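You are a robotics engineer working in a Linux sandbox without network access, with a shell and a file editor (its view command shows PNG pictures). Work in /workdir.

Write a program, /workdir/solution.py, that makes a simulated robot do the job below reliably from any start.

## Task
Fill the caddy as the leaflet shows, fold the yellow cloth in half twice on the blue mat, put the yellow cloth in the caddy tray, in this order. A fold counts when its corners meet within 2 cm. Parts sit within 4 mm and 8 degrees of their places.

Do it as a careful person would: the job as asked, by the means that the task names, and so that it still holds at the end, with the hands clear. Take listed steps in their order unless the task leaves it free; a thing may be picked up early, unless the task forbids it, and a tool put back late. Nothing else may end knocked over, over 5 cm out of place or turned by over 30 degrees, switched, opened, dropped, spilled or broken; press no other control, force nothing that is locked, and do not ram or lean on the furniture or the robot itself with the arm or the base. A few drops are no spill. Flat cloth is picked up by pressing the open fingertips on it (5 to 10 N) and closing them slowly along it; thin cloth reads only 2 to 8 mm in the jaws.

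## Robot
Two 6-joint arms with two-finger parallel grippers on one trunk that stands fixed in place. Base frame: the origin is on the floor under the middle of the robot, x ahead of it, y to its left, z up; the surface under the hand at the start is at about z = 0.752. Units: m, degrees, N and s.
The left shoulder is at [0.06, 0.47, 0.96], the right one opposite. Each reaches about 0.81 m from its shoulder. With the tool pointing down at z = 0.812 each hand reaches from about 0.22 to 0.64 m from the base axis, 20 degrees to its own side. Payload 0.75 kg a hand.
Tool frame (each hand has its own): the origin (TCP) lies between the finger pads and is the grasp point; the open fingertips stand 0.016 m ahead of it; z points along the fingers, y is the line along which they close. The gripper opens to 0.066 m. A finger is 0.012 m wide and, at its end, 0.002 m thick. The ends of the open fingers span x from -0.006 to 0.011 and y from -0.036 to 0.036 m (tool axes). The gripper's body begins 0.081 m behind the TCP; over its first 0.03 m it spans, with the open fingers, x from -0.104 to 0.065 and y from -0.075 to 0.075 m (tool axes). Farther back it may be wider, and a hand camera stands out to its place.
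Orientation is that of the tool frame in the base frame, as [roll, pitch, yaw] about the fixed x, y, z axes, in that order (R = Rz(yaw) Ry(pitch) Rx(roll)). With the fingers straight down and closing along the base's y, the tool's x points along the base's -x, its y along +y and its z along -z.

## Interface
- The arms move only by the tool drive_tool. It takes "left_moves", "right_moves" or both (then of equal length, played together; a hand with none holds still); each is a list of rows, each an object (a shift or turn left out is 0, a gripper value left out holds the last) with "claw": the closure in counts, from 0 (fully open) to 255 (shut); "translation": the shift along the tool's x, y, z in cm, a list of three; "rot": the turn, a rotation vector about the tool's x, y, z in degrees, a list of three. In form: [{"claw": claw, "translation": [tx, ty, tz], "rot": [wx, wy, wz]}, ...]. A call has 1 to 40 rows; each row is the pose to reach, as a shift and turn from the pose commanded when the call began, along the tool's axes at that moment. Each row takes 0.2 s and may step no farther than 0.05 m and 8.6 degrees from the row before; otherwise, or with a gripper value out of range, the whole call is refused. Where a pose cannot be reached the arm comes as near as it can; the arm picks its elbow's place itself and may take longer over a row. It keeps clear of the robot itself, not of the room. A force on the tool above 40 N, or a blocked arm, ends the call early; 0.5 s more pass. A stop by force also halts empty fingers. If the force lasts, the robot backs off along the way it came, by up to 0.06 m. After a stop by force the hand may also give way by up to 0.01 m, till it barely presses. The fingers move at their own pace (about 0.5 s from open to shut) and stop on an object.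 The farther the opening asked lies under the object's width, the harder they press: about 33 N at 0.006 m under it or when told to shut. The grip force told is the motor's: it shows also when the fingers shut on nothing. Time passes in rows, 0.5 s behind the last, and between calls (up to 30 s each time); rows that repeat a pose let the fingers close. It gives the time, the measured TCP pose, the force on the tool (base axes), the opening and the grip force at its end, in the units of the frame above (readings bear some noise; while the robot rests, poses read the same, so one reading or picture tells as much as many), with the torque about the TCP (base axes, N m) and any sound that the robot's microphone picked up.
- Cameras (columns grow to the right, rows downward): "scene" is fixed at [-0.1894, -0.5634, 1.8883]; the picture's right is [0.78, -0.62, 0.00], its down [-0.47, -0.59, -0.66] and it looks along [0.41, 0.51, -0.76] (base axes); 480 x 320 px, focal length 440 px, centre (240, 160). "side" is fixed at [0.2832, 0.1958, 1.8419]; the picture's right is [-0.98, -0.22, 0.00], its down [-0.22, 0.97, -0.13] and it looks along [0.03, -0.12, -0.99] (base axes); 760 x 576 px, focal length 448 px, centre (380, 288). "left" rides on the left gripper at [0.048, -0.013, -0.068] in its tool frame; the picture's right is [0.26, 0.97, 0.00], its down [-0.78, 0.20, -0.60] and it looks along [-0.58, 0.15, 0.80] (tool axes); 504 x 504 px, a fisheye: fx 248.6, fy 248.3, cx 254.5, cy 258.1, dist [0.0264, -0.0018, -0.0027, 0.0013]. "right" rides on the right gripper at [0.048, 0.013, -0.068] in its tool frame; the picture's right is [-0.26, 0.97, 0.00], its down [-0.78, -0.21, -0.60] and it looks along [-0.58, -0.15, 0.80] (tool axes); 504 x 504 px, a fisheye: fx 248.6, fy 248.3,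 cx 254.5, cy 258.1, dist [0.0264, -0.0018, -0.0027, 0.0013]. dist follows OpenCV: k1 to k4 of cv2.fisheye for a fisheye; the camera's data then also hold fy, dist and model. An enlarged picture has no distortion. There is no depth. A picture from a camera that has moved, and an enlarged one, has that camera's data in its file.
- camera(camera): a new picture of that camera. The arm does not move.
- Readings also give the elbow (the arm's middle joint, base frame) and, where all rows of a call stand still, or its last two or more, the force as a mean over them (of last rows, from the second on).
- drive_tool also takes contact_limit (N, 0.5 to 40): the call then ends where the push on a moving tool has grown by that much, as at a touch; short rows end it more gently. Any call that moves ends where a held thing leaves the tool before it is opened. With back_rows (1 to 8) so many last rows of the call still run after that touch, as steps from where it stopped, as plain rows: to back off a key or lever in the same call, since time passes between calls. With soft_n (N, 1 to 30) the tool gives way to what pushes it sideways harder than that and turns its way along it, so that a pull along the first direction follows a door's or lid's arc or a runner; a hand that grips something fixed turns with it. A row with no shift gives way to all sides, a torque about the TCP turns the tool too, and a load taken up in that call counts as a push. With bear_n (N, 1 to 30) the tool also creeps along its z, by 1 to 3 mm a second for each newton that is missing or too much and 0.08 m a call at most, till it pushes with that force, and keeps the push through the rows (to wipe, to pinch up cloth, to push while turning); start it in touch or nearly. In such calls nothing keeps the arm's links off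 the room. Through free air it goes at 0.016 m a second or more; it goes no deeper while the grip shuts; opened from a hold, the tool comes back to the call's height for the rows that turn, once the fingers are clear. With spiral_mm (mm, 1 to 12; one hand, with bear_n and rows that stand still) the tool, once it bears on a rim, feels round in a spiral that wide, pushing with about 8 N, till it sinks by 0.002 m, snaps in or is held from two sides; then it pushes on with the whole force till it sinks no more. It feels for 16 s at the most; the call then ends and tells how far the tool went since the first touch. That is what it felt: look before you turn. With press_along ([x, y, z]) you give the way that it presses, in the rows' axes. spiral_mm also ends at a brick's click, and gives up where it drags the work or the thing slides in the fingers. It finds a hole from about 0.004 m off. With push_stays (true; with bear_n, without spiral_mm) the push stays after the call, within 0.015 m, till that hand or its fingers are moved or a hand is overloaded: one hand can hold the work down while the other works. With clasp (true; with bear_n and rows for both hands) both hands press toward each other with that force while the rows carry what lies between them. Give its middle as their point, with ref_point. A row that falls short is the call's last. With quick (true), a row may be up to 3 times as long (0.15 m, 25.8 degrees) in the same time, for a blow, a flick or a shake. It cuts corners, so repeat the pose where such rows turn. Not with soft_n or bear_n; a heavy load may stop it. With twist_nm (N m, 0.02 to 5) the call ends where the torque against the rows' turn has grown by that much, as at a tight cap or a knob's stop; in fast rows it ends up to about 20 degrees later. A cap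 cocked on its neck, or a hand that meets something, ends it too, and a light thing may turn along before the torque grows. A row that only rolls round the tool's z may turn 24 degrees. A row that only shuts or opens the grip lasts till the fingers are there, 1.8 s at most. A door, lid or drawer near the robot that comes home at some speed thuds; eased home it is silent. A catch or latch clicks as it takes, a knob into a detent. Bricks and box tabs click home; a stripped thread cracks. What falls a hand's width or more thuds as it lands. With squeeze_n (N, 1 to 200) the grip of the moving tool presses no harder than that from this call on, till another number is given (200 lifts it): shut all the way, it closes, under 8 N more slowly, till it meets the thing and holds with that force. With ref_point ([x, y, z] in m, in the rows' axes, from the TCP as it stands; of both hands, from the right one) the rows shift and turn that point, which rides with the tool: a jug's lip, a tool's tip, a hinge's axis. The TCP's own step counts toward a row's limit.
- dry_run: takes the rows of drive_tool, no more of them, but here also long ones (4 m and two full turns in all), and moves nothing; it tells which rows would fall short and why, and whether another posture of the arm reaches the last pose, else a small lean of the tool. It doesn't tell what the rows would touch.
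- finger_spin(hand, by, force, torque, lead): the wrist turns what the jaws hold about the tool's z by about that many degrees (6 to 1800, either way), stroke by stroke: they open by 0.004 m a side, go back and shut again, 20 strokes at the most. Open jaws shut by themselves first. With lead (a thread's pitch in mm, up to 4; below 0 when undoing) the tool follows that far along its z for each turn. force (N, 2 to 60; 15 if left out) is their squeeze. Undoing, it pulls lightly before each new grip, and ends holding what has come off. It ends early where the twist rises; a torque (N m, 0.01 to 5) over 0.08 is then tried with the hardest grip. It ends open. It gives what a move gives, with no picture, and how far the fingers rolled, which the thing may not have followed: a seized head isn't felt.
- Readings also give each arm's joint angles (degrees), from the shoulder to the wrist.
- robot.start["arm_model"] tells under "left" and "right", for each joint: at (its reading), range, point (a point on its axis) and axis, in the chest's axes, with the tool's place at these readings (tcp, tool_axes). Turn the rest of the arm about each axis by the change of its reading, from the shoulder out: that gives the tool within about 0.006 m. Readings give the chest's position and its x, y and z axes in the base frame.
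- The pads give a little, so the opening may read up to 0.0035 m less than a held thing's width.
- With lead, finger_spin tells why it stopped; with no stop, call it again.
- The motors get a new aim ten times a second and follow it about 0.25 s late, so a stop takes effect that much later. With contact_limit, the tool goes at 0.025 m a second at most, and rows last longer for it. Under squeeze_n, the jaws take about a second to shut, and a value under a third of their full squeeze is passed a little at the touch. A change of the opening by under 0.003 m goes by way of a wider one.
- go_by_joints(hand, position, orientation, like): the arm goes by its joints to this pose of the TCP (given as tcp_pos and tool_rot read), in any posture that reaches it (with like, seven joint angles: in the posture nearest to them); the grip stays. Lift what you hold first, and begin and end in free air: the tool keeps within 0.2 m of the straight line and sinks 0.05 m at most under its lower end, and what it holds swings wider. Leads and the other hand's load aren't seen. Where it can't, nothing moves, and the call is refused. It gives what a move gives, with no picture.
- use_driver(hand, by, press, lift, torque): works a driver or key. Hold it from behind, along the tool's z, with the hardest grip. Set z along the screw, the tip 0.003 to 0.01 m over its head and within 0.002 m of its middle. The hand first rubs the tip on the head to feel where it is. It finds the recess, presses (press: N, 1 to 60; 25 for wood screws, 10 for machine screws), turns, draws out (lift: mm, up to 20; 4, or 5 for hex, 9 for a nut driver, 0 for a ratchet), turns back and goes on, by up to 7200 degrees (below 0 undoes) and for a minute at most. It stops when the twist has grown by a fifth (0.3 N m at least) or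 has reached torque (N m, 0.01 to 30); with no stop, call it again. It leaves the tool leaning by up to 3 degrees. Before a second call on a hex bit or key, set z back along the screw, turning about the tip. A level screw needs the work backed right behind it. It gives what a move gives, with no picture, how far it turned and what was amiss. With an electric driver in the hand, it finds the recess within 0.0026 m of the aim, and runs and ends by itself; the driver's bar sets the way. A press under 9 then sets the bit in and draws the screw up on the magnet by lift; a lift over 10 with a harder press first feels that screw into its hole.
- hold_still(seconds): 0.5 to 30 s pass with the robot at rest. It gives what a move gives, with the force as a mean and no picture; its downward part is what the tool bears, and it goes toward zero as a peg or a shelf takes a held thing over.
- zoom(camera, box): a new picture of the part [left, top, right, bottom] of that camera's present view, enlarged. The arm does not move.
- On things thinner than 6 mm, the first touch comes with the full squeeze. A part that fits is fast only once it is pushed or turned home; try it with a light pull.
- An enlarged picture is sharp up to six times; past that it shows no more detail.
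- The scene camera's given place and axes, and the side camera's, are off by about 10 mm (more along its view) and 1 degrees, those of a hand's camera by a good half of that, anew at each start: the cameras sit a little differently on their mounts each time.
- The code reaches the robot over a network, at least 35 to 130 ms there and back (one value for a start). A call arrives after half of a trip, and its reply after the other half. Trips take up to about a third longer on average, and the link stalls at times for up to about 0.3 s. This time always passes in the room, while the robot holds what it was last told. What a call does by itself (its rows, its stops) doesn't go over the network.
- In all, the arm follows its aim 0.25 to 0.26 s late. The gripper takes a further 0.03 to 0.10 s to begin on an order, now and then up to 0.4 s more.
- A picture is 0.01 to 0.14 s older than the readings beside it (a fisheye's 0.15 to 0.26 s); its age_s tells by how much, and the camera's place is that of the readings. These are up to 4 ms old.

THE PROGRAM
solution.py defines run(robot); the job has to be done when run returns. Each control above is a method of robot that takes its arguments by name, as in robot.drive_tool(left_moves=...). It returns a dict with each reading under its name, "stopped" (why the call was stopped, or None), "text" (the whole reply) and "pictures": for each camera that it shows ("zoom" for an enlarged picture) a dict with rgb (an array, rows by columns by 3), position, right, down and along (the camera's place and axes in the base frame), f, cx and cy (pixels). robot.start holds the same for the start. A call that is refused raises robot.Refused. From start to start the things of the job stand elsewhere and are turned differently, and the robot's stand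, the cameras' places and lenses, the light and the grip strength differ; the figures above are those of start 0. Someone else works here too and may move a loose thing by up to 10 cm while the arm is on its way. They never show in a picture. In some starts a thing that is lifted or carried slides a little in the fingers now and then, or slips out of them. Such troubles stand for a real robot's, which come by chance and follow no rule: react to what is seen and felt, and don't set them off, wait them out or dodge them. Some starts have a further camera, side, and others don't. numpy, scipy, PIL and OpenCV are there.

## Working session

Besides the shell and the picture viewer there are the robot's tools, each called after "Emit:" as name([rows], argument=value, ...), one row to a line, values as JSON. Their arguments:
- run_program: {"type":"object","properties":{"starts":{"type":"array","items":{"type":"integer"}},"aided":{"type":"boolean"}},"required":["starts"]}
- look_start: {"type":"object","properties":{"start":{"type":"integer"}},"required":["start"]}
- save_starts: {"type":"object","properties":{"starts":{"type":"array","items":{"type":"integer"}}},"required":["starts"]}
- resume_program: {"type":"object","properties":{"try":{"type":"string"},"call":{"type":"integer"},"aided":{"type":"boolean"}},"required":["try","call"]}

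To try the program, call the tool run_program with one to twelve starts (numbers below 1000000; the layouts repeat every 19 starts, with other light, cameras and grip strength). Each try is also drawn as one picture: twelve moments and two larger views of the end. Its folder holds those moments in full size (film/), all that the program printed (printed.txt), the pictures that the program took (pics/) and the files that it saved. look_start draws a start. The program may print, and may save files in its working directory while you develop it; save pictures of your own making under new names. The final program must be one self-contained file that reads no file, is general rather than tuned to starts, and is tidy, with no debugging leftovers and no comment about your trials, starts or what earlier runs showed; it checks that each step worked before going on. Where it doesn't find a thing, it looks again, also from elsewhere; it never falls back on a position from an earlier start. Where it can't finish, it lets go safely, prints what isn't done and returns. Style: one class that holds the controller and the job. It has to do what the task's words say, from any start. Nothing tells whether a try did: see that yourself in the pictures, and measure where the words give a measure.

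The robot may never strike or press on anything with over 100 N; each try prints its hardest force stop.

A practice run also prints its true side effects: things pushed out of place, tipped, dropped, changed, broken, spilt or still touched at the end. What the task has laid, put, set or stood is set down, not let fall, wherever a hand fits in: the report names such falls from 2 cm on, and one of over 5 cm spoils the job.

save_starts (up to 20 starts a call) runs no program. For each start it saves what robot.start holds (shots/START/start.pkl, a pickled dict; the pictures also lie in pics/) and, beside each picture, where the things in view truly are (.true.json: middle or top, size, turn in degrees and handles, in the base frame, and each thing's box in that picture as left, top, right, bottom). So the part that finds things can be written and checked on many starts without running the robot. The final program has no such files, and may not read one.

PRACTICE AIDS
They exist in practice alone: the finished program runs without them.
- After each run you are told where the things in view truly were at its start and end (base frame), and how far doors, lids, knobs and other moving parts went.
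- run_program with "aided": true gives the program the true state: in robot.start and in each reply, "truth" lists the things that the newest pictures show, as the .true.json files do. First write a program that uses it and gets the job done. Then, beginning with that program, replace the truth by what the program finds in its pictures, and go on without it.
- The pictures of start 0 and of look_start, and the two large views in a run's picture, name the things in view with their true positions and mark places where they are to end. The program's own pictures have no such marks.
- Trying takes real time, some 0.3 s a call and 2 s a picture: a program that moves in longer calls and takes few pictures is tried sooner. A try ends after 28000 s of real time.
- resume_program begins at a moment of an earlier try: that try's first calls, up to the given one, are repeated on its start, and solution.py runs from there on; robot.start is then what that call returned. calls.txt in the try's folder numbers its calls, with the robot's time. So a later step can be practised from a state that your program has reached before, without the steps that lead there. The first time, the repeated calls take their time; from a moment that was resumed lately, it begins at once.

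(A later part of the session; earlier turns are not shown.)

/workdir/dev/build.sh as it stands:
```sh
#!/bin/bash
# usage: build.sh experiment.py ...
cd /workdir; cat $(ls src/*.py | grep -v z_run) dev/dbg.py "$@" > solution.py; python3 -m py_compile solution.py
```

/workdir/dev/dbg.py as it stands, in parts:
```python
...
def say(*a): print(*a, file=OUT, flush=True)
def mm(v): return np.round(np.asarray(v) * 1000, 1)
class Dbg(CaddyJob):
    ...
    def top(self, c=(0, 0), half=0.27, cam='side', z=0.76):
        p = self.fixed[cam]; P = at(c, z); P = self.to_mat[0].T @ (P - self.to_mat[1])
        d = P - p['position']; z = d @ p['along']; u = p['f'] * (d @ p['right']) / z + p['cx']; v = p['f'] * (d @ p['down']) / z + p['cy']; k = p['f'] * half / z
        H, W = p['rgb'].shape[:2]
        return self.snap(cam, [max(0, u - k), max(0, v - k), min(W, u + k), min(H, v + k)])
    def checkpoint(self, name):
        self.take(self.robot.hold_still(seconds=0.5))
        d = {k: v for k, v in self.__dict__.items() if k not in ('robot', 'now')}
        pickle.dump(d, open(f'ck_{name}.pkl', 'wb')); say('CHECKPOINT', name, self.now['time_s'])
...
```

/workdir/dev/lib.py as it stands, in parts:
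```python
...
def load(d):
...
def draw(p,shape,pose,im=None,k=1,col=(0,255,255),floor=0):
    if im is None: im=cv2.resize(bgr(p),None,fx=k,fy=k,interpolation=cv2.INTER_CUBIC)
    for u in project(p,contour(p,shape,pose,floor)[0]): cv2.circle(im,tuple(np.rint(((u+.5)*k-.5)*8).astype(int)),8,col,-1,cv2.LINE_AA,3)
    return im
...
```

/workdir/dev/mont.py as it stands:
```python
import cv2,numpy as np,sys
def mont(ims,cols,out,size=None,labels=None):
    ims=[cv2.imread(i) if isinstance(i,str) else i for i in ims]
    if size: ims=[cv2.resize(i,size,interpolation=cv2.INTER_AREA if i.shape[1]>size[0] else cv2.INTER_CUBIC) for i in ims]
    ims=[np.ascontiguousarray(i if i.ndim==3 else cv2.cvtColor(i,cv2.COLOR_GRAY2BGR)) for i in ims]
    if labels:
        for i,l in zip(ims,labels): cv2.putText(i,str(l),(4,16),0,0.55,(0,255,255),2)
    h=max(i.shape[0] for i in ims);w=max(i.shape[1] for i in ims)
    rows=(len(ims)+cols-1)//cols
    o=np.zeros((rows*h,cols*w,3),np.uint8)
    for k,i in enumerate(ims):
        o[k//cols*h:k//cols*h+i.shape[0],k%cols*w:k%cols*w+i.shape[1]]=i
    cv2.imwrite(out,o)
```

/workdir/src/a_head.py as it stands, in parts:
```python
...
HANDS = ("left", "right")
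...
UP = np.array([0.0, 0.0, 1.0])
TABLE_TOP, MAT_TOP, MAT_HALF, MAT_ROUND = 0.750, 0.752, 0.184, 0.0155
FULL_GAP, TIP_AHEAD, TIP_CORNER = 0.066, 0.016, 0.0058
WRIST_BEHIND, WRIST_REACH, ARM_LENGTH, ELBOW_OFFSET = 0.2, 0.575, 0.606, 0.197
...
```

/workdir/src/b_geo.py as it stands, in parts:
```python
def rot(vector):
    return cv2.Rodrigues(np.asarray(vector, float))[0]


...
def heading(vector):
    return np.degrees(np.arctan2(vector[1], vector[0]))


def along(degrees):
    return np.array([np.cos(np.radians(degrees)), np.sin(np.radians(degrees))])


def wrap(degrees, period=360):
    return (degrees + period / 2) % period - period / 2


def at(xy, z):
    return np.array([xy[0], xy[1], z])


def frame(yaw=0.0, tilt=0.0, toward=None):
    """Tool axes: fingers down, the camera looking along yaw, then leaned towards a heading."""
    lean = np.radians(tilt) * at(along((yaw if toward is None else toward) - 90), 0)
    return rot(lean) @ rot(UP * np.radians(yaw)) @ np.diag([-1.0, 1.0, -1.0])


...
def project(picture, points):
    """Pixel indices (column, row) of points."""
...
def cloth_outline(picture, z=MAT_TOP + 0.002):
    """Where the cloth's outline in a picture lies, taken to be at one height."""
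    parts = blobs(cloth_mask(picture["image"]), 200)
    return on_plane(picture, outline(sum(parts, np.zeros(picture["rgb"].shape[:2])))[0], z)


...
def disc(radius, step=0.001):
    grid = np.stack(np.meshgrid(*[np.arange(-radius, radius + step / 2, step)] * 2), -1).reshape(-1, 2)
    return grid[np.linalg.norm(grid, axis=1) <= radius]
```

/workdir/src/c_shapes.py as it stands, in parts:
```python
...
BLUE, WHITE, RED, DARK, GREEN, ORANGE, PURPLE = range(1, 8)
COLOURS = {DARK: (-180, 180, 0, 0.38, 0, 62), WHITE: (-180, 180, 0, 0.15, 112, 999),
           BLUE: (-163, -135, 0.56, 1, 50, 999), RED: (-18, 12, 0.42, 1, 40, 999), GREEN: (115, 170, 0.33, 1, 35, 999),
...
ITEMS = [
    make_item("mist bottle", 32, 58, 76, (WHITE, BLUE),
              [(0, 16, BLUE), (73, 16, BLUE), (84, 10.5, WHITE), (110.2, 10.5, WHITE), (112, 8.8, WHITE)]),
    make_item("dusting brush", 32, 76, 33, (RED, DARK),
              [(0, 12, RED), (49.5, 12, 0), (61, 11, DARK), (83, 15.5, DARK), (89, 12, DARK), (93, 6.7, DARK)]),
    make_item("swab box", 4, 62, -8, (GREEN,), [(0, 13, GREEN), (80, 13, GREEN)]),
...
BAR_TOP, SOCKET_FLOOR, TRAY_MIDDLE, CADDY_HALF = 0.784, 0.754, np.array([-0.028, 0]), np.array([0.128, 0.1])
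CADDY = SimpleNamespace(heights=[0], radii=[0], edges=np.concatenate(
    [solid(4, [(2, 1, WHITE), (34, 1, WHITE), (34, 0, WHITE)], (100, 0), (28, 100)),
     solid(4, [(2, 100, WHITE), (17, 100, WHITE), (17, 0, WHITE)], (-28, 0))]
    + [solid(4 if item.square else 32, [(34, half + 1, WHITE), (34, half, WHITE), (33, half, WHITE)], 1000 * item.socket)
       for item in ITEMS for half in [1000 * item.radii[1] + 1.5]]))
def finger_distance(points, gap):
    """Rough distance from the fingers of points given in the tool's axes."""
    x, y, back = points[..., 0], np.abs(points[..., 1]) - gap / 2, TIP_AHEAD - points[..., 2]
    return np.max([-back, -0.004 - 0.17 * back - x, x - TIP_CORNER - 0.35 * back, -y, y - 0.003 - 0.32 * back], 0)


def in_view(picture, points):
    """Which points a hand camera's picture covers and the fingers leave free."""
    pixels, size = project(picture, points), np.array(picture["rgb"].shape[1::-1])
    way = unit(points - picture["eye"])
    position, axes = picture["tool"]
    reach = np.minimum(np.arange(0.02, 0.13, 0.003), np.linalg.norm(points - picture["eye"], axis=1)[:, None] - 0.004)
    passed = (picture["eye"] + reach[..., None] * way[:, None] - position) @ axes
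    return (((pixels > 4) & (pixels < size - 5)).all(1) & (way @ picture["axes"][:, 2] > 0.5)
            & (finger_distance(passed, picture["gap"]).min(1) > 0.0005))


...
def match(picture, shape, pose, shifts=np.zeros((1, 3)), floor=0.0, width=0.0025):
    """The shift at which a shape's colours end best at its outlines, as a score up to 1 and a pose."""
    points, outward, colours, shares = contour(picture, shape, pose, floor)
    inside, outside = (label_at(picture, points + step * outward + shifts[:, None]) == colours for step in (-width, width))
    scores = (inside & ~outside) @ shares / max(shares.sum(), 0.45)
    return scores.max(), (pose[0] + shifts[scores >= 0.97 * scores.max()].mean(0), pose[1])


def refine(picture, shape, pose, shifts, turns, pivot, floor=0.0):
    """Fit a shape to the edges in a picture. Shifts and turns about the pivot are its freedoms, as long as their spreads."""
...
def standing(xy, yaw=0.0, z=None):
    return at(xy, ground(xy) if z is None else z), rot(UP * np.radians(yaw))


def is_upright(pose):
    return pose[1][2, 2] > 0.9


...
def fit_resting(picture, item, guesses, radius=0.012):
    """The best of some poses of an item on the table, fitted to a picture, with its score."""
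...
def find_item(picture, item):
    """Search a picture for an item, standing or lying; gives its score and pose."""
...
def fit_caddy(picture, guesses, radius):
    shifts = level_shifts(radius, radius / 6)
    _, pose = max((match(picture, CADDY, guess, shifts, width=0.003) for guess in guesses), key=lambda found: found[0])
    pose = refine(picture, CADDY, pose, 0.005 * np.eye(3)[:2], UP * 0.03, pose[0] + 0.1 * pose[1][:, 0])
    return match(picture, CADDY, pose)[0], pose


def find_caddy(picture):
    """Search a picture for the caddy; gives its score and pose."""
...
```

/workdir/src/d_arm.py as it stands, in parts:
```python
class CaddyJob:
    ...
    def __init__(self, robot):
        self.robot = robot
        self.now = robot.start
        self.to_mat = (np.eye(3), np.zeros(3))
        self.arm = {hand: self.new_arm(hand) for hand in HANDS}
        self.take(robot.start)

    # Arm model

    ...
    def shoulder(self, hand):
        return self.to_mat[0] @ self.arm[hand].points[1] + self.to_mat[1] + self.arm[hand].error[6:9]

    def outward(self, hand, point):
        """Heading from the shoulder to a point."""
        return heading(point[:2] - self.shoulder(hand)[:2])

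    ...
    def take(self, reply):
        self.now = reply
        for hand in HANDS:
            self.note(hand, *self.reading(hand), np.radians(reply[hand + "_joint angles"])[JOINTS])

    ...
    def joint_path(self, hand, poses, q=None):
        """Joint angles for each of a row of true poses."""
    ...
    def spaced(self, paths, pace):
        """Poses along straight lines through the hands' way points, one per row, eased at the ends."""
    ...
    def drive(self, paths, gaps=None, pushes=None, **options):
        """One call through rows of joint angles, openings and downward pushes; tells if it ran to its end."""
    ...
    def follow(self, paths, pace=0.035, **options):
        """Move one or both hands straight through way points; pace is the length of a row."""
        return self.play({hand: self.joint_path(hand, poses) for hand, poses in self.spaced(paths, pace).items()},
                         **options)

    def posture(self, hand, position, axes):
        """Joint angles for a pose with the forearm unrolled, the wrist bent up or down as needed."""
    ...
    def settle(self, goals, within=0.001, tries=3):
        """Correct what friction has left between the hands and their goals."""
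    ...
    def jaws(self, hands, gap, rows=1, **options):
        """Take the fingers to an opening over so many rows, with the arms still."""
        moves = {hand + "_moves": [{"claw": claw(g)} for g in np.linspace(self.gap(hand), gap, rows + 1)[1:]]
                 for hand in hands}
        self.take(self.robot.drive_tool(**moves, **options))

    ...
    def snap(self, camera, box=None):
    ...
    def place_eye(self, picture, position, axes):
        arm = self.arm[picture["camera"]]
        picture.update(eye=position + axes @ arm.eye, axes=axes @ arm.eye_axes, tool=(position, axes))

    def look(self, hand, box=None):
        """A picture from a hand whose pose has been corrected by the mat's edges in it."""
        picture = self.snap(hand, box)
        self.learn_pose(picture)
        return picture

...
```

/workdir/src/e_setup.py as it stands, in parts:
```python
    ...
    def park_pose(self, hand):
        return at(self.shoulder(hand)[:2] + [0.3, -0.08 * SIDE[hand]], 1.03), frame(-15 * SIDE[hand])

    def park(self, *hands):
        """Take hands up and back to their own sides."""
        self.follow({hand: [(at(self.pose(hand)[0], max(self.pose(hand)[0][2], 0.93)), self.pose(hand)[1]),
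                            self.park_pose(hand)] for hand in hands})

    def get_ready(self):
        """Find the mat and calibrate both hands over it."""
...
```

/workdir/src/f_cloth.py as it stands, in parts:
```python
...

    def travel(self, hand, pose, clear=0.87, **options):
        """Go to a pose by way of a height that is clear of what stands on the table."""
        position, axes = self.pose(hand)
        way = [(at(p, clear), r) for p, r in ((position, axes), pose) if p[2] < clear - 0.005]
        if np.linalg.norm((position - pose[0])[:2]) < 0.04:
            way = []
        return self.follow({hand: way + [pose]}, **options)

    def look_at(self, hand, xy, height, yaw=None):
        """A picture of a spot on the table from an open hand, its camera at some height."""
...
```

View /workdir/v/a.png

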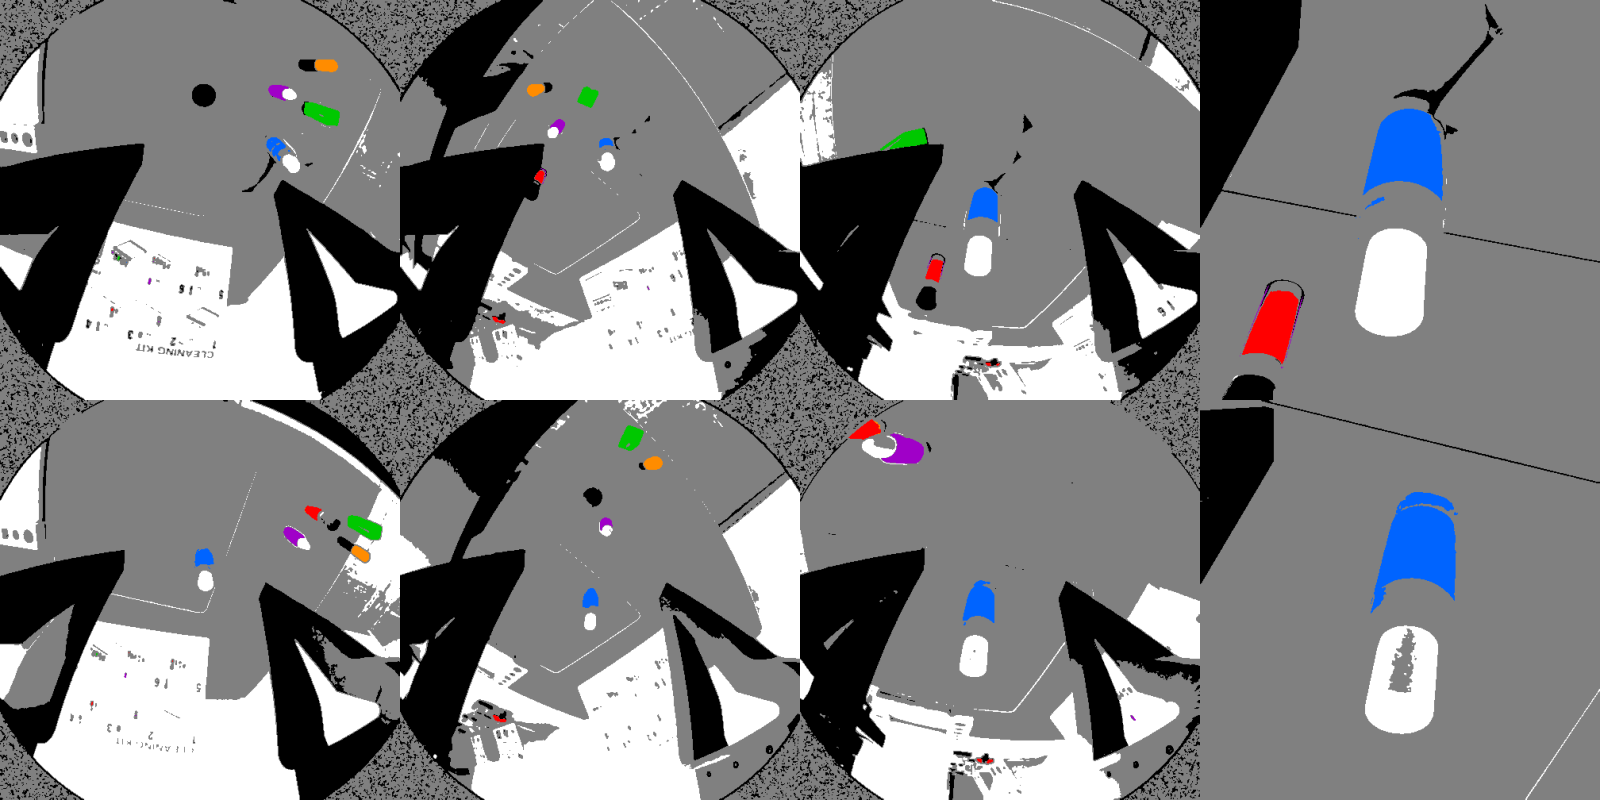

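```bash
cd /workdir; python3 - <<'E'
s=open('src/c_shapes.py').read()
s=s.replace("[(0, 16, BLUE), (73, 16, BLUE), (84,","[(0, 16, 0), (10, 16, BLUE), (62, 16, 0), (73, 16, 0), (84,")
s=s.replace("DARK: (-180, 180, 0, 0.38, 0, 62), WHITE: (-180, 180, 0, 0.15, 112, 999)","DARK: (-180, 180, 0, 0.36, 0, 72), WHITE: (-180, 180, 0, 0.155, 112, 999)")
s=s.replace("""def in_view(""","""def hand_distance(points, pose, gap):
    \"\"\"Least distance of some points from the fingers and the gripper's body.\"\"\"
    local = (points - pose[0]) @ pose[1]
    body = np.max([local[:, 2] + 0.081, -0.104 - local[:, 0], local[:, 0] - 0.09, np.abs(local[:, 1]) - 0.075], 0)
    return np.minimum(finger_distance(local, gap), body).min(initial=1)


def in_view(""")
s+='''

def compose(first, second):
    return first[0] + first[1] @ second[0], first[1] @ second[1]


def inverse(pose):
    return -pose[0] @ pose[1], pose[1].T


def raised(pose, height):
    return pose[0] + height * UP, pose[1]
'''
open('src/c_shapes.py','w').write(s)
s=open('src/f_cloth.py').read()
s=s.replace("def travel(self, hand, pose, clear=0.87,","def travel(self, hand, pose, clear=0.895,")
open('src/f_cloth.py','w').write(s)
s=open('src/d_arm.py').read()
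s=s.replace("""        self.take(robot.start)

    # Arm""","""        self.seen, self.placed, self.caddy, self.heap, self.grasp = {}, [], None, np.zeros((0, 3)), None
        self.take(robot.start)

    # Arm""")
open('src/d_arm.py','w').write(s)
E
cat > src/g_items.py <<'E'

    # Finding the caddy and the items

    def close_up(self, hand, point, half):
        """An enlarged picture of what lies within some distance of a point."""
        picture = dict(self.robot.start["pictures"][hand], camera=hand)
        self.place_eye(picture, *self.pose(hand))
        middle = project(picture, point)
        size = min(picture["f"] * np.arctan2(half, np.linalg.norm(point - picture["eye"])), 190)
        middle = np.clip(middle, size, picture["rgb"].shape[0] - size)
        return self.snap(hand, np.r_[middle - size, middle + size])

    def locate_caddy(self):
        for x, y, yaw in ((-0.03, -0.27, 40), (-0.05, -0.33, 0), (-0.03, -0.22, 70), (-0.08, -0.4, 20), (-0.06, -0.15, 40)):
            score, pose = find_caddy(self.look_at("right", np.array([x, y]), 0.38, yaw))
            if score > 0.5 - 0.03 * len(self.placed):
                self.caddy = pose
                return
        raise RuntimeError("the caddy was not found")

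    def socket(self, item):
        origin, axes = self.caddy
        return at(origin[:2] + axes[:2, :2] @ item.socket, SOCKET_FLOOR), axes

    def note_items(self, picture, least=0.55):
        """Note where a picture shows the loose items; gives their scores."""
        scores = {}
        for item in ITEMS:
            if item not in self.placed:
                scores[item.name], pose = find_item(picture, item)
                if scores[item.name] > least:
                    self.seen[item.name] = pose
        return scores

    def survey(self, wanted):
        """Look over the table, from more places if need be, until the wanted items have been seen."""
        views = [("left", -0.08, 0.27, -60), ("left", -0.05, 0.12, 0), ("left", -0.02, 0.33, 10), ("left", -0.12, 0.36, -100),
                 ("right", -0.05, -0.1, 40), ("right", -0.03, -0.3, 0), ("right", -0.1, -0.4, 70)]
        missing = {item.name for item in wanted}
        for least in (0.55, 0.4):
            for hand, x, y, yaw in views:
                self.make_room(hand)
                picture = self.look_at(hand, np.array([x, y]), 0.38, yaw)
                missing -= {name for name, score in self.note_items(picture, least).items() if score > least}
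                if (hand, x, y, yaw) == views[0]:
                    self.heap = np.pad(cloth_outline(picture, 0.77)[::4], ((0, 0), (0, 1)), constant_values=0.81)
                if not missing:
                    return
        raise RuntimeError(f"the {min(missing)} was not found")

    def make_room(self, hand):
        """Take the other hand back to its own side."""
        other = HANDS[hand == "left"]
        if np.linalg.norm(self.pose(other)[0] - self.park_pose(other)[0]) > 0.03:
            self.park(other)

    def obstacles(self, item):
        """Points on all that stands on the table, but for one item."""
        things = [(other, self.socket(other) if other in self.placed else self.seen.get(other.name))
                  for other in ITEMS if other is not item] + [(CADDY, self.caddy)]
        return np.concatenate([pose[0] + shape.edges[::5, :3] @ pose[1].T for shape, pose in things if pose is not None])

    # Handling items

    def reaches(self, hand, pose, reach=0.59):
        if np.linalg.norm(pose[0] - WRIST_BEHIND * pose[1][:, 2] - self.shoulder(hand)) > reach:
            return False
        try:
            return self.posture(hand, *pose)[4] > 0.2
        except RuntimeError:
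            return False

    def yaws(self, hand, item, pose):
        """The headings of the hand at which the fingers fit an item, the easiest first."""
        out = self.outward(hand, pose[0])
        turns = wrap(heading(pose[1][:, 0]) - out + np.arange(0, 360, 90 if item.square else 15))
        return [out + turn for turn in sorted(turns, key=abs) if abs(turn) < 125]

    def best_hold(self, hand, item, pose, grasp, gap, lift):
        """The hand's pose that holds an upright item at a place with the most room, and that room."""
        points, options = self.obstacles(item), [(-1, -1, None)]
        for rank, yaw in enumerate(self.yaws(hand, item, pose)):
            hold = compose(standing(pose[0], yaw, pose[0][2]), inverse(grasp))
            if self.reaches(hand, hold) and self.reaches(hand, raised(hold, lift), 0.595):
                room = hand_distance(points, hold, gap)
                options.append((min(room, 0.014) - 0.0002 * rank, room, hold))
        return max(options, key=lambda option: option[0])[:0:-1]

    def plan_grasp(self, hand, item, goal):
        """Where to take a standing item so that the same hand can stand it at a goal: the tool's pose and opening."""
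        for least, spare in ((0.005, 0.022), (0.003, 0.014), (0.0005, 0.009)):
            for tilt in range(0, 31, 3):
                grasp, gap = inverse((item.grip * UP, frame(0, tilt))), 2 * item.radius + spare
                hold, room = self.best_hold(hand, item, self.seen[item.name], grasp, gap, 0.07)
                if room > least and self.best_hold(hand, item, goal, grasp, 2 * item.radius + 0.008, 0.05)[1] > least:
                    return hold, gap
        return None

    def pick(self, hand, item, goal):
        """Take a standing item after a last look from right above it; tells if it is held."""
        self.make_room(hand)
        for _ in range(3):
            pose = self.seen[item.name]
            plan = self.plan_grasp(hand, item, goal)
            if plan is None:
                return False
            hold, gap = plan
            above = raised(hold, item.height - item.grip + TIP_AHEAD + 0.012)
            self.travel(hand, above, gap=gap, rest=2)
            self.note_items(self.look(hand))
            if np.linalg.norm(self.seen[item.name][0] - pose[0]) < 0.006:
                break
        else:
            return False
        score, found = fit_resting(self.close_up(hand, pose[0] + 0.6 * item.height * UP, 0.06), item, [self.seen[item.name]])
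        if score < 0.4 or not is_upright(found):
            del self.seen[item.name]
            return False
        self.seen[item.name] = found
        turn = wrap(heading(found[1][:, 0]) - heading(pose[1][:, 0]), 90) * item.square
        hold = hold[0] + found[0] - pose[0], rot(UP * np.radians(turn)) @ hold[1]
        if hand_distance(self.obstacles(item), hold, gap) < 0:
            return False
        self.settle({hand: raised(hold, item.height - item.grip + TIP_AHEAD + 0.008)}, 0.002)
        self.follow({hand: [hold]}, pace=0.015, rest=1)
        self.settle({hand: hold})
        self.jaws([hand], 0, rows=5)
        self.jaws([hand], 0, rows=2)
        if abs(self.gap(hand) - 2 * item.radius) > 0.007:
            self.let_go(hand, item, 0.07)
            del self.seen[item.name]
            return False
        position, axes = self.pose(hand)
        foot, upright = compose(inverse((position, axes)), standing(found[0], heading(axes[:, 1]) - 90))
        self.grasp = foot * [1, 0, 1], upright
        del self.seen[item.name]
        return True

    def let_go(self, hand, item, rise):
        self.jaws([hand], 2 * item.radius + 0.008, rows=4)
        self.follow({hand: [raised(self.pose(hand), rise)]}, pace=0.015)

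    def check_grasp(self, hand, item):
        """Measure how an item sits in the fingers; tells if it is still there."""
        if abs(self.gap(hand) - 2 * item.radius) > 0.009:
            return False
        foot, axes = compose(self.pose(hand), self.grasp)
        picture = self.close_up(hand, foot + 0.55 * item.grip * axes[:, 2], 0.055)
        pivot, tool = picture["tool"]
        foot, axes = compose(picture["tool"], self.grasp)
        shifts = np.reshape(np.mgrid[-0.009:0.0091:0.0015, 0:1, -0.024:0.0241:0.002].T, (-1, 3)) @ tool.T
        found = []
        for tilt in sorted(range(-24, 25, 3), key=abs):
            turn = rot(tool[:, 1] * np.radians(tilt))
            score, pose = match(picture, item, (pivot + turn @ (foot - pivot), turn @ axes), shifts, width=0.0015)
            found.append((score - 0.003 * abs(tilt), pose))
        pose = max(found, key=lambda one: one[0])[1]
        pose = refine(picture, item, pose, tool.T * [[0.003], [0.0005], [0.004]], tool.T * [[0.005], [0.06], [0.01 * item.square]], pivot)
        self.grasp = compose(inverse(picture["tool"]), pose)
        self.last_fit = picture, pose, match(picture, item, pose, width=0.0015)[0]
        return True

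    def bring(self, hand, item, goal, above, via=None):
        """Carry the held item to some height over a place, no higher than the things on the way need."""
        hold = self.best_hold(hand, item, goal, self.grasp, 2 * item.radius + 0.008, 0.05)[0]
        if hold is None:
            return False
        start, points = self.pose(hand), np.r_[self.obstacles(item), self.heap]
        ends = [raised(hold, above)] if via is None else [(hold[0] + via + above * UP, hold[1]), raised(hold, above)]
        for lift in (0.02, 0.045, 0.075, 0.105, 0.13):
            z = start[0][2] + lift
            way = [(at(start[0], z), start[1]), (at(ends[0][0], max(z, ends[0][0][2])), hold[1])]
            if all(self.carried_room(item, pose, points) > 0.008 for pose in self.spaced({hand: way}, 0.008)[hand]
                   if np.linalg.norm((pose[0] - start[0])[:2]) > 0.02):
                break
        return self.follow({hand: way + ends}, pace=0.025, rest=2)

    def carried_room(self, item, pose, points):
        foot, axes = compose(pose, self.grasp)
        local = (points - foot) @ axes
        beside = np.maximum(np.linalg.norm(local[:, :2], axis=1) - 1.4 * item.radius, -local[:, 2])
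        return min(beside.min(), hand_distance(points, pose, 2 * item.radius))

    def hold_for(self, hand, item, goal):
        """The tool's pose that stands the held item upright at a goal, with the hand's present heading."""
        yaw = heading(compose(self.pose(hand), self.grasp)[1][:, 0])
        yaw -= wrap(yaw - heading(goal[1][:, 0]), 90) * item.square
        return compose(standing(goal[0], yaw, goal[0][2]), inverse(self.grasp))

    def relay_spot(self, item):
        """A free place on the mat within easy reach of both hands."""
        spots, points = disc(0.2, 0.01), self.obstacles(item)
        spots = spots[np.abs(spots).max(1) < MAT_HALF - 0.035]
        room = np.linalg.norm(spots[:, None] - np.r_[points, self.heap][:, :2], axis=-1).min(1)
        far = np.max([np.linalg.norm(spots - self.shoulder(hand)[:2], axis=1) for hand in HANDS], 0)
        return standing(spots[np.argmin(far + 5 * np.maximum(0.07 - room, 0))], heading(self.caddy[1][:, 0]))

    def stand(self, hand, item, goal):
        """Stand the held item on the table."""
        if not self.bring(hand, item, goal, 0.015) or not self.check_grasp(hand, item):
            return False
        hold = self.hold_for(hand, item, goal)
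        self.follow({hand: [raised(hold, 0.005)]}, pace=0.008, rest=1)
        self.settle({hand: raised(hold, 0.005)}, 0.0015)
        self.drive({hand: self.joint_path(hand, [raised(hold, height) for height in (0.003, 0.001, 0, 0, 0)])},
                   pushes=[0, 0, 0.5, 1, 1])
        self.seen[item.name] = standing(compose(self.pose(hand), self.grasp)[0], heading(goal[1][:, 0]))
        self.let_go(hand, item, item.height - item.grip + TIP_AHEAD + 0.012)
        return True

    def insert(self, item):
        """Set the item that the right hand holds into its socket."""
        hand, depth = "right", BAR_TOP - SOCKET_FLOOR
        if not self.bring(hand, item, self.socket(item), depth + 0.012, -0.075 * self.caddy[1][:, 0]):
            return False
        score, self.caddy = fit_caddy(self.look(hand), [self.caddy], 0.006)
        if not self.check_grasp(hand, item):
            return False
        hold = self.hold_for(hand, item, self.socket(item))
        for nudge in [np.zeros(2)] + [0.0017 * along(60 * k) for k in range(6)]:
            aim = hold[0] + at(nudge, 0), hold[1]
            self.follow({hand: [raised(aim, depth + 0.003)]}, pace=0.008, rest=1)
            self.settle({hand: raised(aim, depth + 0.003)}, 0.0007, 4)
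            self.follow({hand: [raised(aim, depth - 0.008)]}, pace=0.003, rest=2)
            if self.pose(hand)[0][2] - hold[0][2] < depth - 0.004:
                break
        else:
            return False
        self.follow({hand: [hold]}, pace=0.006, rest=1)
        self.drive({hand: self.joint_path(hand, [hold] * 3)}, pushes=[1, 2, 2])
        self.let_go(hand, item, item.height - item.grip + TIP_AHEAD + 0.012)
        self.placed.append(item)
        return True

    def fill_caddy(self):
        self.survey(ITEMS)
        self.make_room("right")
        self.locate_caddy()
        for item in ITEMS:
            for _ in range(8):
                if item.name not in self.seen:
                    self.survey([item])
                if self.plan_grasp("right", item, self.socket(item)):
                    if self.pick("right", item, self.socket(item)) and self.insert(item):
                        break
                else:
                    spot = self.relay_spot(item)
                    if self.pick("left", item, spot):
                        self.stand("left", item, spot)
            else:
                raise RuntimeError(f"the {item.name} is not in its socket")
E
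cat >> dev/dbg.py <<'E'
NAMES=dict(zip([i.name for i in ITEMS],['screen mist bottle','dusting brush','swab box','lens pen','dropper bottle']))
def traced(name,fmt=None):
    base=getattr(CaddyJob,name)
    def f(self,*a,**k):
        r=base(self,*a,**k);say('%6.1f'%self.now['time_s'],name,*[getattr(x,'name',x) for x in a if isinstance(x,(str,SimpleNamespace))],'->',fmt(self,r,*a) if fmt else r,'p%d'%(len(self.pics)-1));return r
    setattr(Dbg,name,f)
def true_of(j,item):
    t=(j.truth or {}).get(NAMES[item.name]);return None if t is None else np.array(t['centre'])-j.origin()
def f_grasp(j,r,h,item):
    if not r: return 'LOST gap %.4f'%j.gap(h)
    p,pose,sc=j.last_fit;p['fit']=(item.name,pose);t=true_of(j,item)
    return 'sc %.2f gap %.1f foot %s tilt %s'%(sc,j.gap(h)*1000,mm(j.grasp[0]),np.degrees(j.grasp[1][:2,2]).round(1))+('' if t is None else ' err %s'%mm(pose[0]+pose[1][:,2]*item.height/2-t))
traced('check_grasp',f_grasp)
traced('pick',lambda j,r,h,it,g:(r,mm(j.pose(h)[0]).round().tolist(),round(heading(j.pose(h)[1][:,1])-90),mm(j.grasp[0]).tolist() if r else None,j.gap(h)))
for n in('stand','insert','survey'): traced(n)
traced('locate_caddy',lambda j,r:(mm(j.caddy[0]).tolist(),round(heading(j.caddy[1][:,0]),2)))
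traced('let_go',lambda j,r,h,it,rise:mm(compose(j.at_release,j.grasp)[0]).tolist() if j.grasp else None)
_lg=Dbg.let_go
def lg(j,h,*a): j.at_release=j.pose(h);return _lg(j,h,*a)
Dbg.let_go=lg
E
cat > dev/e21.py <<'E'
def experiment(j):
    j.get_ready();j.fill_caddy();j.park(*HANDS);j.top((0.03,-0.31),0.14);j.checkpoint('filled')
E
dev/build.sh dev/e21.py
```

```text
(no output)
```

Emit:
run_program(starts=[3,10], aided=true)

```text
start 3: the program ran to its end; ended at 515 s after 309 calls; force stops 0; side effects: none; picture: runs/025_start3/film.png
truly, at the start (base frame, m): screen mist bottle middle [0.319, 0.275, 0.806], turned 108.0 degrees; dusting brush middle [0.279, 0.461, 0.796], turned -12.0 degrees; swab box middle [0.307, 0.341, 0.79], turned 126.0 degrees; lens pen middle [0.364, 0.424, 0.796], turned -70.0 degrees; dropper bottle middle [0.374, 0.321, 0.793], turned -69.0 degrees; yellow cloth middle [0.585, 0.385, 0.767], its own corners [[0.476, 0.425, 0.757], [0.505, 0.346, 0.751], [0.647, 0.308, 0.751], [0.627, 0.471, 0.769]], 32% lying open; blue mat top [0.47, 0.04, 0.752], turned -90.0 degrees; caddy tray top [0.405, -0.27, 0.754], turned -90.0 degrees; cleaning caddy middle [0.433, -0.27, 0.767], turned -90.0 degrees
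truly, at the end (base frame, m): screen mist bottle middle [0.533, -0.195, 0.81], turned 60.0 degrees; dusting brush middle [0.531, -0.239, 0.8], turned -73.0 degrees; swab box middle [0.532, -0.28, 0.794], turned 89.0 degrees; lens pen middle [0.53, -0.317, 0.8], turned -84.0 degrees; dropper bottle middle [0.531, -0.35, 0.797], turned -97.0 degrees; yellow cloth middle [0.585, 0.385, 0.767], its own corners [[0.476, 0.425, 0.757], [0.505, 0.346, 0.751], [0.647, 0.308, 0.751], [0.627, 0.471, 0.769]], 32% lying open; blue mat top [0.47, 0.04, 0.752], turned -90.0 degrees; caddy tray top [0.404, -0.27, 0.754], turned -91.0 degrees; cleaning caddy middle [0.432, -0.27, 0.767], turned -91.0 degrees

start 10: the program ran to its end; ended at 133 s after 85 calls; force stops 0; side effects: wc brush is still touched; picture: runs/025_start10/film.png
truly, at the start (base frame, m): screen mist bottle middle [0.403, 0.139, 0.808], turned -21.0 degrees; dusting brush middle [0.421, 0.327, 0.796], turned 44.0 degrees; swab box middle [0.335, 0.204, 0.792], turned -7.0 degrees; lens pen middle [0.331, 0.379, 0.796], turned -97.0 degrees; dropper bottle middle [0.283, 0.397, 0.793], turned 42.0 degrees; yellow cloth middle [0.555, 0.401, 0.768], its own corners [[0.439, 0.462, 0.751], [0.469, 0.364, 0.751], [0.645, 0.336, 0.751], [0.609, 0.493, 0.751]], 33% lying open; blue mat top [0.47, 0.09, 0.752], turned -90.0 degrees; caddy tray top [0.405, -0.22, 0.754], turned -90.0 degrees; cleaning caddy middle [0.433, -0.22, 0.767], turned -90.0 degrees
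truly, at the end (base frame, m): screen mist bottle middle [0.531, -0.145, 0.81], turned -66.0 degrees; dusting brush middle [0.327, -0.001, 0.82], turned 0.0 degrees; swab box middle [0.335, 0.204, 0.792], turned -7.0 degrees; lens pen middle [0.331, 0.379, 0.796], turned -97.0 degrees; dropper bottle middle [0.283, 0.397, 0.793], turned 42.0 degrees; yellow cloth middle [0.555, 0.401, 0.768], its own corners [[0.439, 0.462, 0.751], [0.469, 0.364, 0.751], [0.645, 0.336, 0.751], [0.609, 0.493, 0.751]], 33% lying open; blue mat top [0.47, 0.09, 0.752], turned -90.0 degrees; caddy tray top [0.404, -0.221, 0.754], turned -90.0 degrees; cleaning caddy middle [0.432, -0.221, 0.767], turned -90.0 degrees
EXC
```

```bash
cd /workdir; cut -c1-170 runs/025_start3/out.txt; cut -c1-170 runs/025_start10/out.txt
```

```text
   look 2 right fit 1.00 sur 1.2 d [10.2 -2.2  0.8] [-0.25  0.25  2.64]
   look 4 left fit 1.00 sur 0.9 d [10.9 -5.7  0.1] [ 0.97 -0.54 -1.61]
   look 5 left fit 0.89 sur 2.8 d [-1.6  3.4  0.2] [1.35 0.55 0.17]
  22.9 survey -> None p6
  28.0 locate_caddy -> ([-36.3, -309.3, 750.0], np.float64(0.11)) p7
  44.6 pick left mist bottle -> (True, [-148.0, 233.0, 811.0], -45, [2.2, -0.0, 61.0], 0.0309) p9
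  48.4 check_grasp left mist bottle -> sc 0.60 gap 30.9 foot [ 4.6 -0.4 62.3] tilt [-4.8  0.4] err [ 1.  -1.5 -2.2] p10
  57.4 let_go left mist bottle -> [-142.4, -38.8, 752.0] p10
  57.4 stand left mist bottle -> True p10
  74.7 pick right mist bottle -> (True, [-142.0, -41.0, 810.0], 60, [-0.1, -0.0, 58.1], 0.0304) p12
  78.9 check_grasp right mist bottle -> sc 0.75 gap 30.4 foot [-0.2 -0.5 53.7] tilt [1.3 0.4] err [-0.   1.4  5.1] p14
  91.6 let_go right mist bottle -> [64.5, -232.4, 758.4] p14
  91.6 insert mist bottle -> True p14
 111.5 let_go left dusting brush -> [-188.0, 419.7, 769.5] p16
 111.5 pick left dusting brush -> (False, [-190.0, 421.0, 895.0], 0, None, 0.0394) p16
 114.8 survey -> None p17
   look 18 left fit 0.00 sur 0.0 d [0. 0. 0.] [0. 0. 0.]
 134.7 pick left dusting brush -> (True, [-188.0, 420.0, 828.0], 0, [0.8, -0.0, 78.5], 0.0248) p20
 141.5 check_grasp left dusting brush -> sc 0.57 gap 24.8 foot [-0.5 -0.  77.7] tilt [ 1.3 -0.1] err [ 0.9 -0.9  0.7] p21
 149.1 let_go left dusting brush -> [-139.5, -40.2, 752.9] p21
 149.1 stand left dusting brush -> True p21
 167.6 let_go right dusting brush -> [-141.0, -39.3, 747.3] p23
 167.6 pick right dusting brush -> (False, [-142.0, -40.0, 893.0], 60, None, 0.0392) p23
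 195.3 survey -> None p28
 214.7 let_go right dusting brush -> [-145.7, -43.5, 747.1] p30
 214.7 pick right dusting brush -> (False, [-144.0, -41.0, 893.0], 60, None, 0.0388) p30
 224.7 survey -> None p32
 244.5 pick right dusting brush -> (True, [-141.0, -40.0, 831.0], 60, [1.9, 0.0, 79.3], 0.0243) p34
 248.9 check_grasp right dusting brush -> sc 0.64 gap 24.3 foot [-0.9 -0.2 75. ] tilt [3.7 0.5] err [0.5 2.3 1.6] p36
 265.3 let_go right dusting brush -> [63.9, -274.3, 756.3] p36
 265.3 insert dusting brush -> True p36
 281.6 pick left swab box -> (True, [-161.0, 298.0, 811.0], -55, [1.8, -0.0, 60.9], 0.0244) p38
 285.9 check_grasp left swab box -> sc 1.00 gap 24.4 foot [ 0.6  0.2 62.6] tilt [-0.7  0.1] err [ 0.7 -1.7 -1.9] p39
 295.5 let_go left swab box -> [-140.9, -39.9, 754.0] p39
 295.5 stand left swab box -> True p39
 315.6 pick right swab box -> (True, [-142.0, -38.0, 814.0], -269, [0.8, -0.0, 61.7], 0.0244) p41
 320.5 check_grasp right swab box -> sc 1.00 gap 24.4 foot [ 0.7 -0.1 62.6] tilt [-0. -0.] err [ 0.4  2.3 -1.1] p43
 336.5 let_go right swab box -> [62.2, -317.1, 752.2] p43
 336.5 insert swab box -> True p43
 353.2 pick left lens pen -> (True, [-107.0, 381.0, 817.0], -15, [-0.1, 0.0, 67.4], 0.0189) p45
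 359.7 check_grasp left lens pen -> sc 0.90 gap 18.9 foot [-1.   0.8 67.8] tilt [ 1.6 -0.4] err [ 0.9 -0.2  0.2] p46
 366.6 let_go left lens pen -> [-139.9, -40.0, 751.9] p46
 366.6 stand left lens pen -> True p46
 385.3 pick right lens pen -> (True, [-142.0, -40.0, 818.0], 59, [-1.9, -0.0, 65.8], 0.0187) p48
   look 49 right fit 0.73 sur 0.5 d [ 0.  -0.1 -0. ] [-0.01  0.01  0.  ]
 390.3 check_grasp right lens pen -> sc 0.90 gap 18.7 foot [-3.6 -1.1 64.4] tilt [3.1 0.7] err [0.1 2.2 0.2] p50
 401.0 let_go right lens pen -> [61.2, -352.7, 754.6] p50
 401.0 insert lens pen -> True p50
 414.3 pick left dropper bottle -> (True, [-96.0, 280.0, 803.0], -30, [-0.3, 0.0, 52.6], 0.0213) p52
 418.6 check_grasp left dropper bottle -> sc 0.44 gap 21.3 foot [-2.4 -0.  50.7] tilt [ 2.9 -0. ] err [-0.1  0.5  2.5] p53
 429.4 let_go left dropper bottle -> [-140.3, -41.2, 754.7] p53
 429.4 stand left dropper bottle -> True p53
 447.9 pick right dropper bottle -> (True, [-143.0, -42.0, 804.0], 60, [-2.3, -0.0, 51.6], 0.0213) p55
   look 56 right fit 0.00 sur 0.0 d [0. 0. 0.] [0. 0. 0.]
 453.1 check_grasp right dropper bottle -> sc 0.73 gap 21.3 foot [-2.1 -0.4 51.9] tilt [0.2 0.4] err [ 0.5  1.3 -1. ] p57
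 511.0 let_go right dropper bottle -> [60.4, -388.2, 753.2] p57
 511.0 insert dropper bottle -> True p57
CHECKPOINT filled 514.9
   look 2 right fit 1.00 sur 1.6 d [-21.7  14.2  -0.5] [-1.98 -1.52  1.06]
   look 4 left fit 1.00 sur 1.3 d [-21.9  12.3   0.8] [-0.11  1.72  0.18]
   look 5 left fit 0.86 sur 2.0 d [-3.6  4.3  0.5] [ 0.07 -0.23  0.04]
  18.0 survey -> None p5
  24.3 locate_caddy -> ([-36.5, -308.9, 750.0], np.float64(-0.09)) p6
  42.2 pick left mist bottle -> (True, [-67.0, 49.0, 811.0], -45, [-0.1, -0.0, 58.7], 0.0305) p8
  45.1 check_grasp left mist bottle -> sc 0.61 gap 30.5 foot [ 0.4 -0.4 59.7] tilt [-1.3  0.4] err [ 0.1 -0.3 -1.1] p9
  54.1 let_go left mist bottle -> [-140.1, -90.2, 751.0] p9
  54.1 stand left mist bottle -> True p9
  73.6 pick right mist bottle -> (True, [-140.0, -93.0, 810.0], 59, [0.5, 0.0, 57.8], 0.0304) p11
  77.4 check_grasp right mist bottle -> sc 0.74 gap 30.4 foot [-2.5 -0.4 57.7] tilt [ 1.1 -0.2] err [0.9 1.3 0.1] p13
  92.9 let_go right mist bottle -> [62.4, -233.3, 754.3] p13
  92.9 insert mist bottle -> True p13
 111.7 let_go left dusting brush -> [-43.6, 233.4, 768.1] p15
 111.7 pick left dusting brush -> (False, [-48.0, 236.0, 895.0], -16, None, 0.0389) p15
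 114.3 survey -> None p16
 128.5 pick left dusting brush -> (True, [-43.0, 234.0, 827.0], -15, [3.6, 0.0, 77.0], 0.0243) p18
 132.9 check_grasp left dusting brush -> sc 0.93 gap 22.8 foot [-20.7   0.1  66.9] tilt [17.9 -0.2] err [ 5.6 -8.2  2. ] p19
Traceback (most recent call last):
  File "solution.py", line 1169, in run
    try: experiment(j)
         ~~~~~~~~~~^^^
  File "solution.py", line 1193, in experiment
    j.get_ready();j.fill_caddy();j.park(*HANDS);j.top((0.03,-0.31),0.14);j.checkpoint('filled')
                  ~~~~~~~~~~~~^^
  File "solution.py", line 1119, in fill_caddy
    self.stand("left", item, spot)
    ~~~~~~~~~~^^^^^^^^^^^^^^^^^^^^
  File "solution.py", line 1176, in f
    r=base(self,*a,**k);say('%6.1f'%self.now['time_s'],name,*[getattr(x,'name',x) for x in a if isinstance(x,(str,SimpleNamespace))],'->',fmt(self,r,*a) if fmt else r,'p%
  File "solution.py", line 1073, in stand
    self.follow({hand: [raised(hold, 0.005)]}, pace=0.008, rest=1)
    ~~~~~~~~~~~^^^^^^^^^^^^^^^^^^^^^^^^^^^^^^^^^^^^^^^^^^^^^^^^^^^
  File "solution.py", line 600, in follow
    return self.play({hand: self.joint_path(hand, poses) for hand, poses in self.spaced(paths, pace).items()},
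                            ~~~~~~~~~~~~~~~^^^^^^^^^^^^^
  File "solution.py", line 541, in joint_path
    raise RuntimeError(f"the {hand} hand cannot reach {np.round(position, 3)}")
RuntimeError: the left hand cannot reach [-0.139 -0.091  0.828]
```

```bash
cd /workdir; cat > dev/a14.py <<'E'
from lib import *
ims=[];L=[]
for s in sys.argv[1:]:
  j=load(int(s) if s.isdigit() else s)
  for p in j.pics:
    if 'fit' in p:
        it=[i for i in ITEMS if i.name==p['fit'][0]][0];ims.append(draw(p,it,p['fit'][1]));L.append(f"{s} {p['n']} {p['camera']}")
mont(ims[:16],4,'v/a.png',(400,400),L)
E
python3 dev/a14.py 3 10
```

```text
(no output)
```

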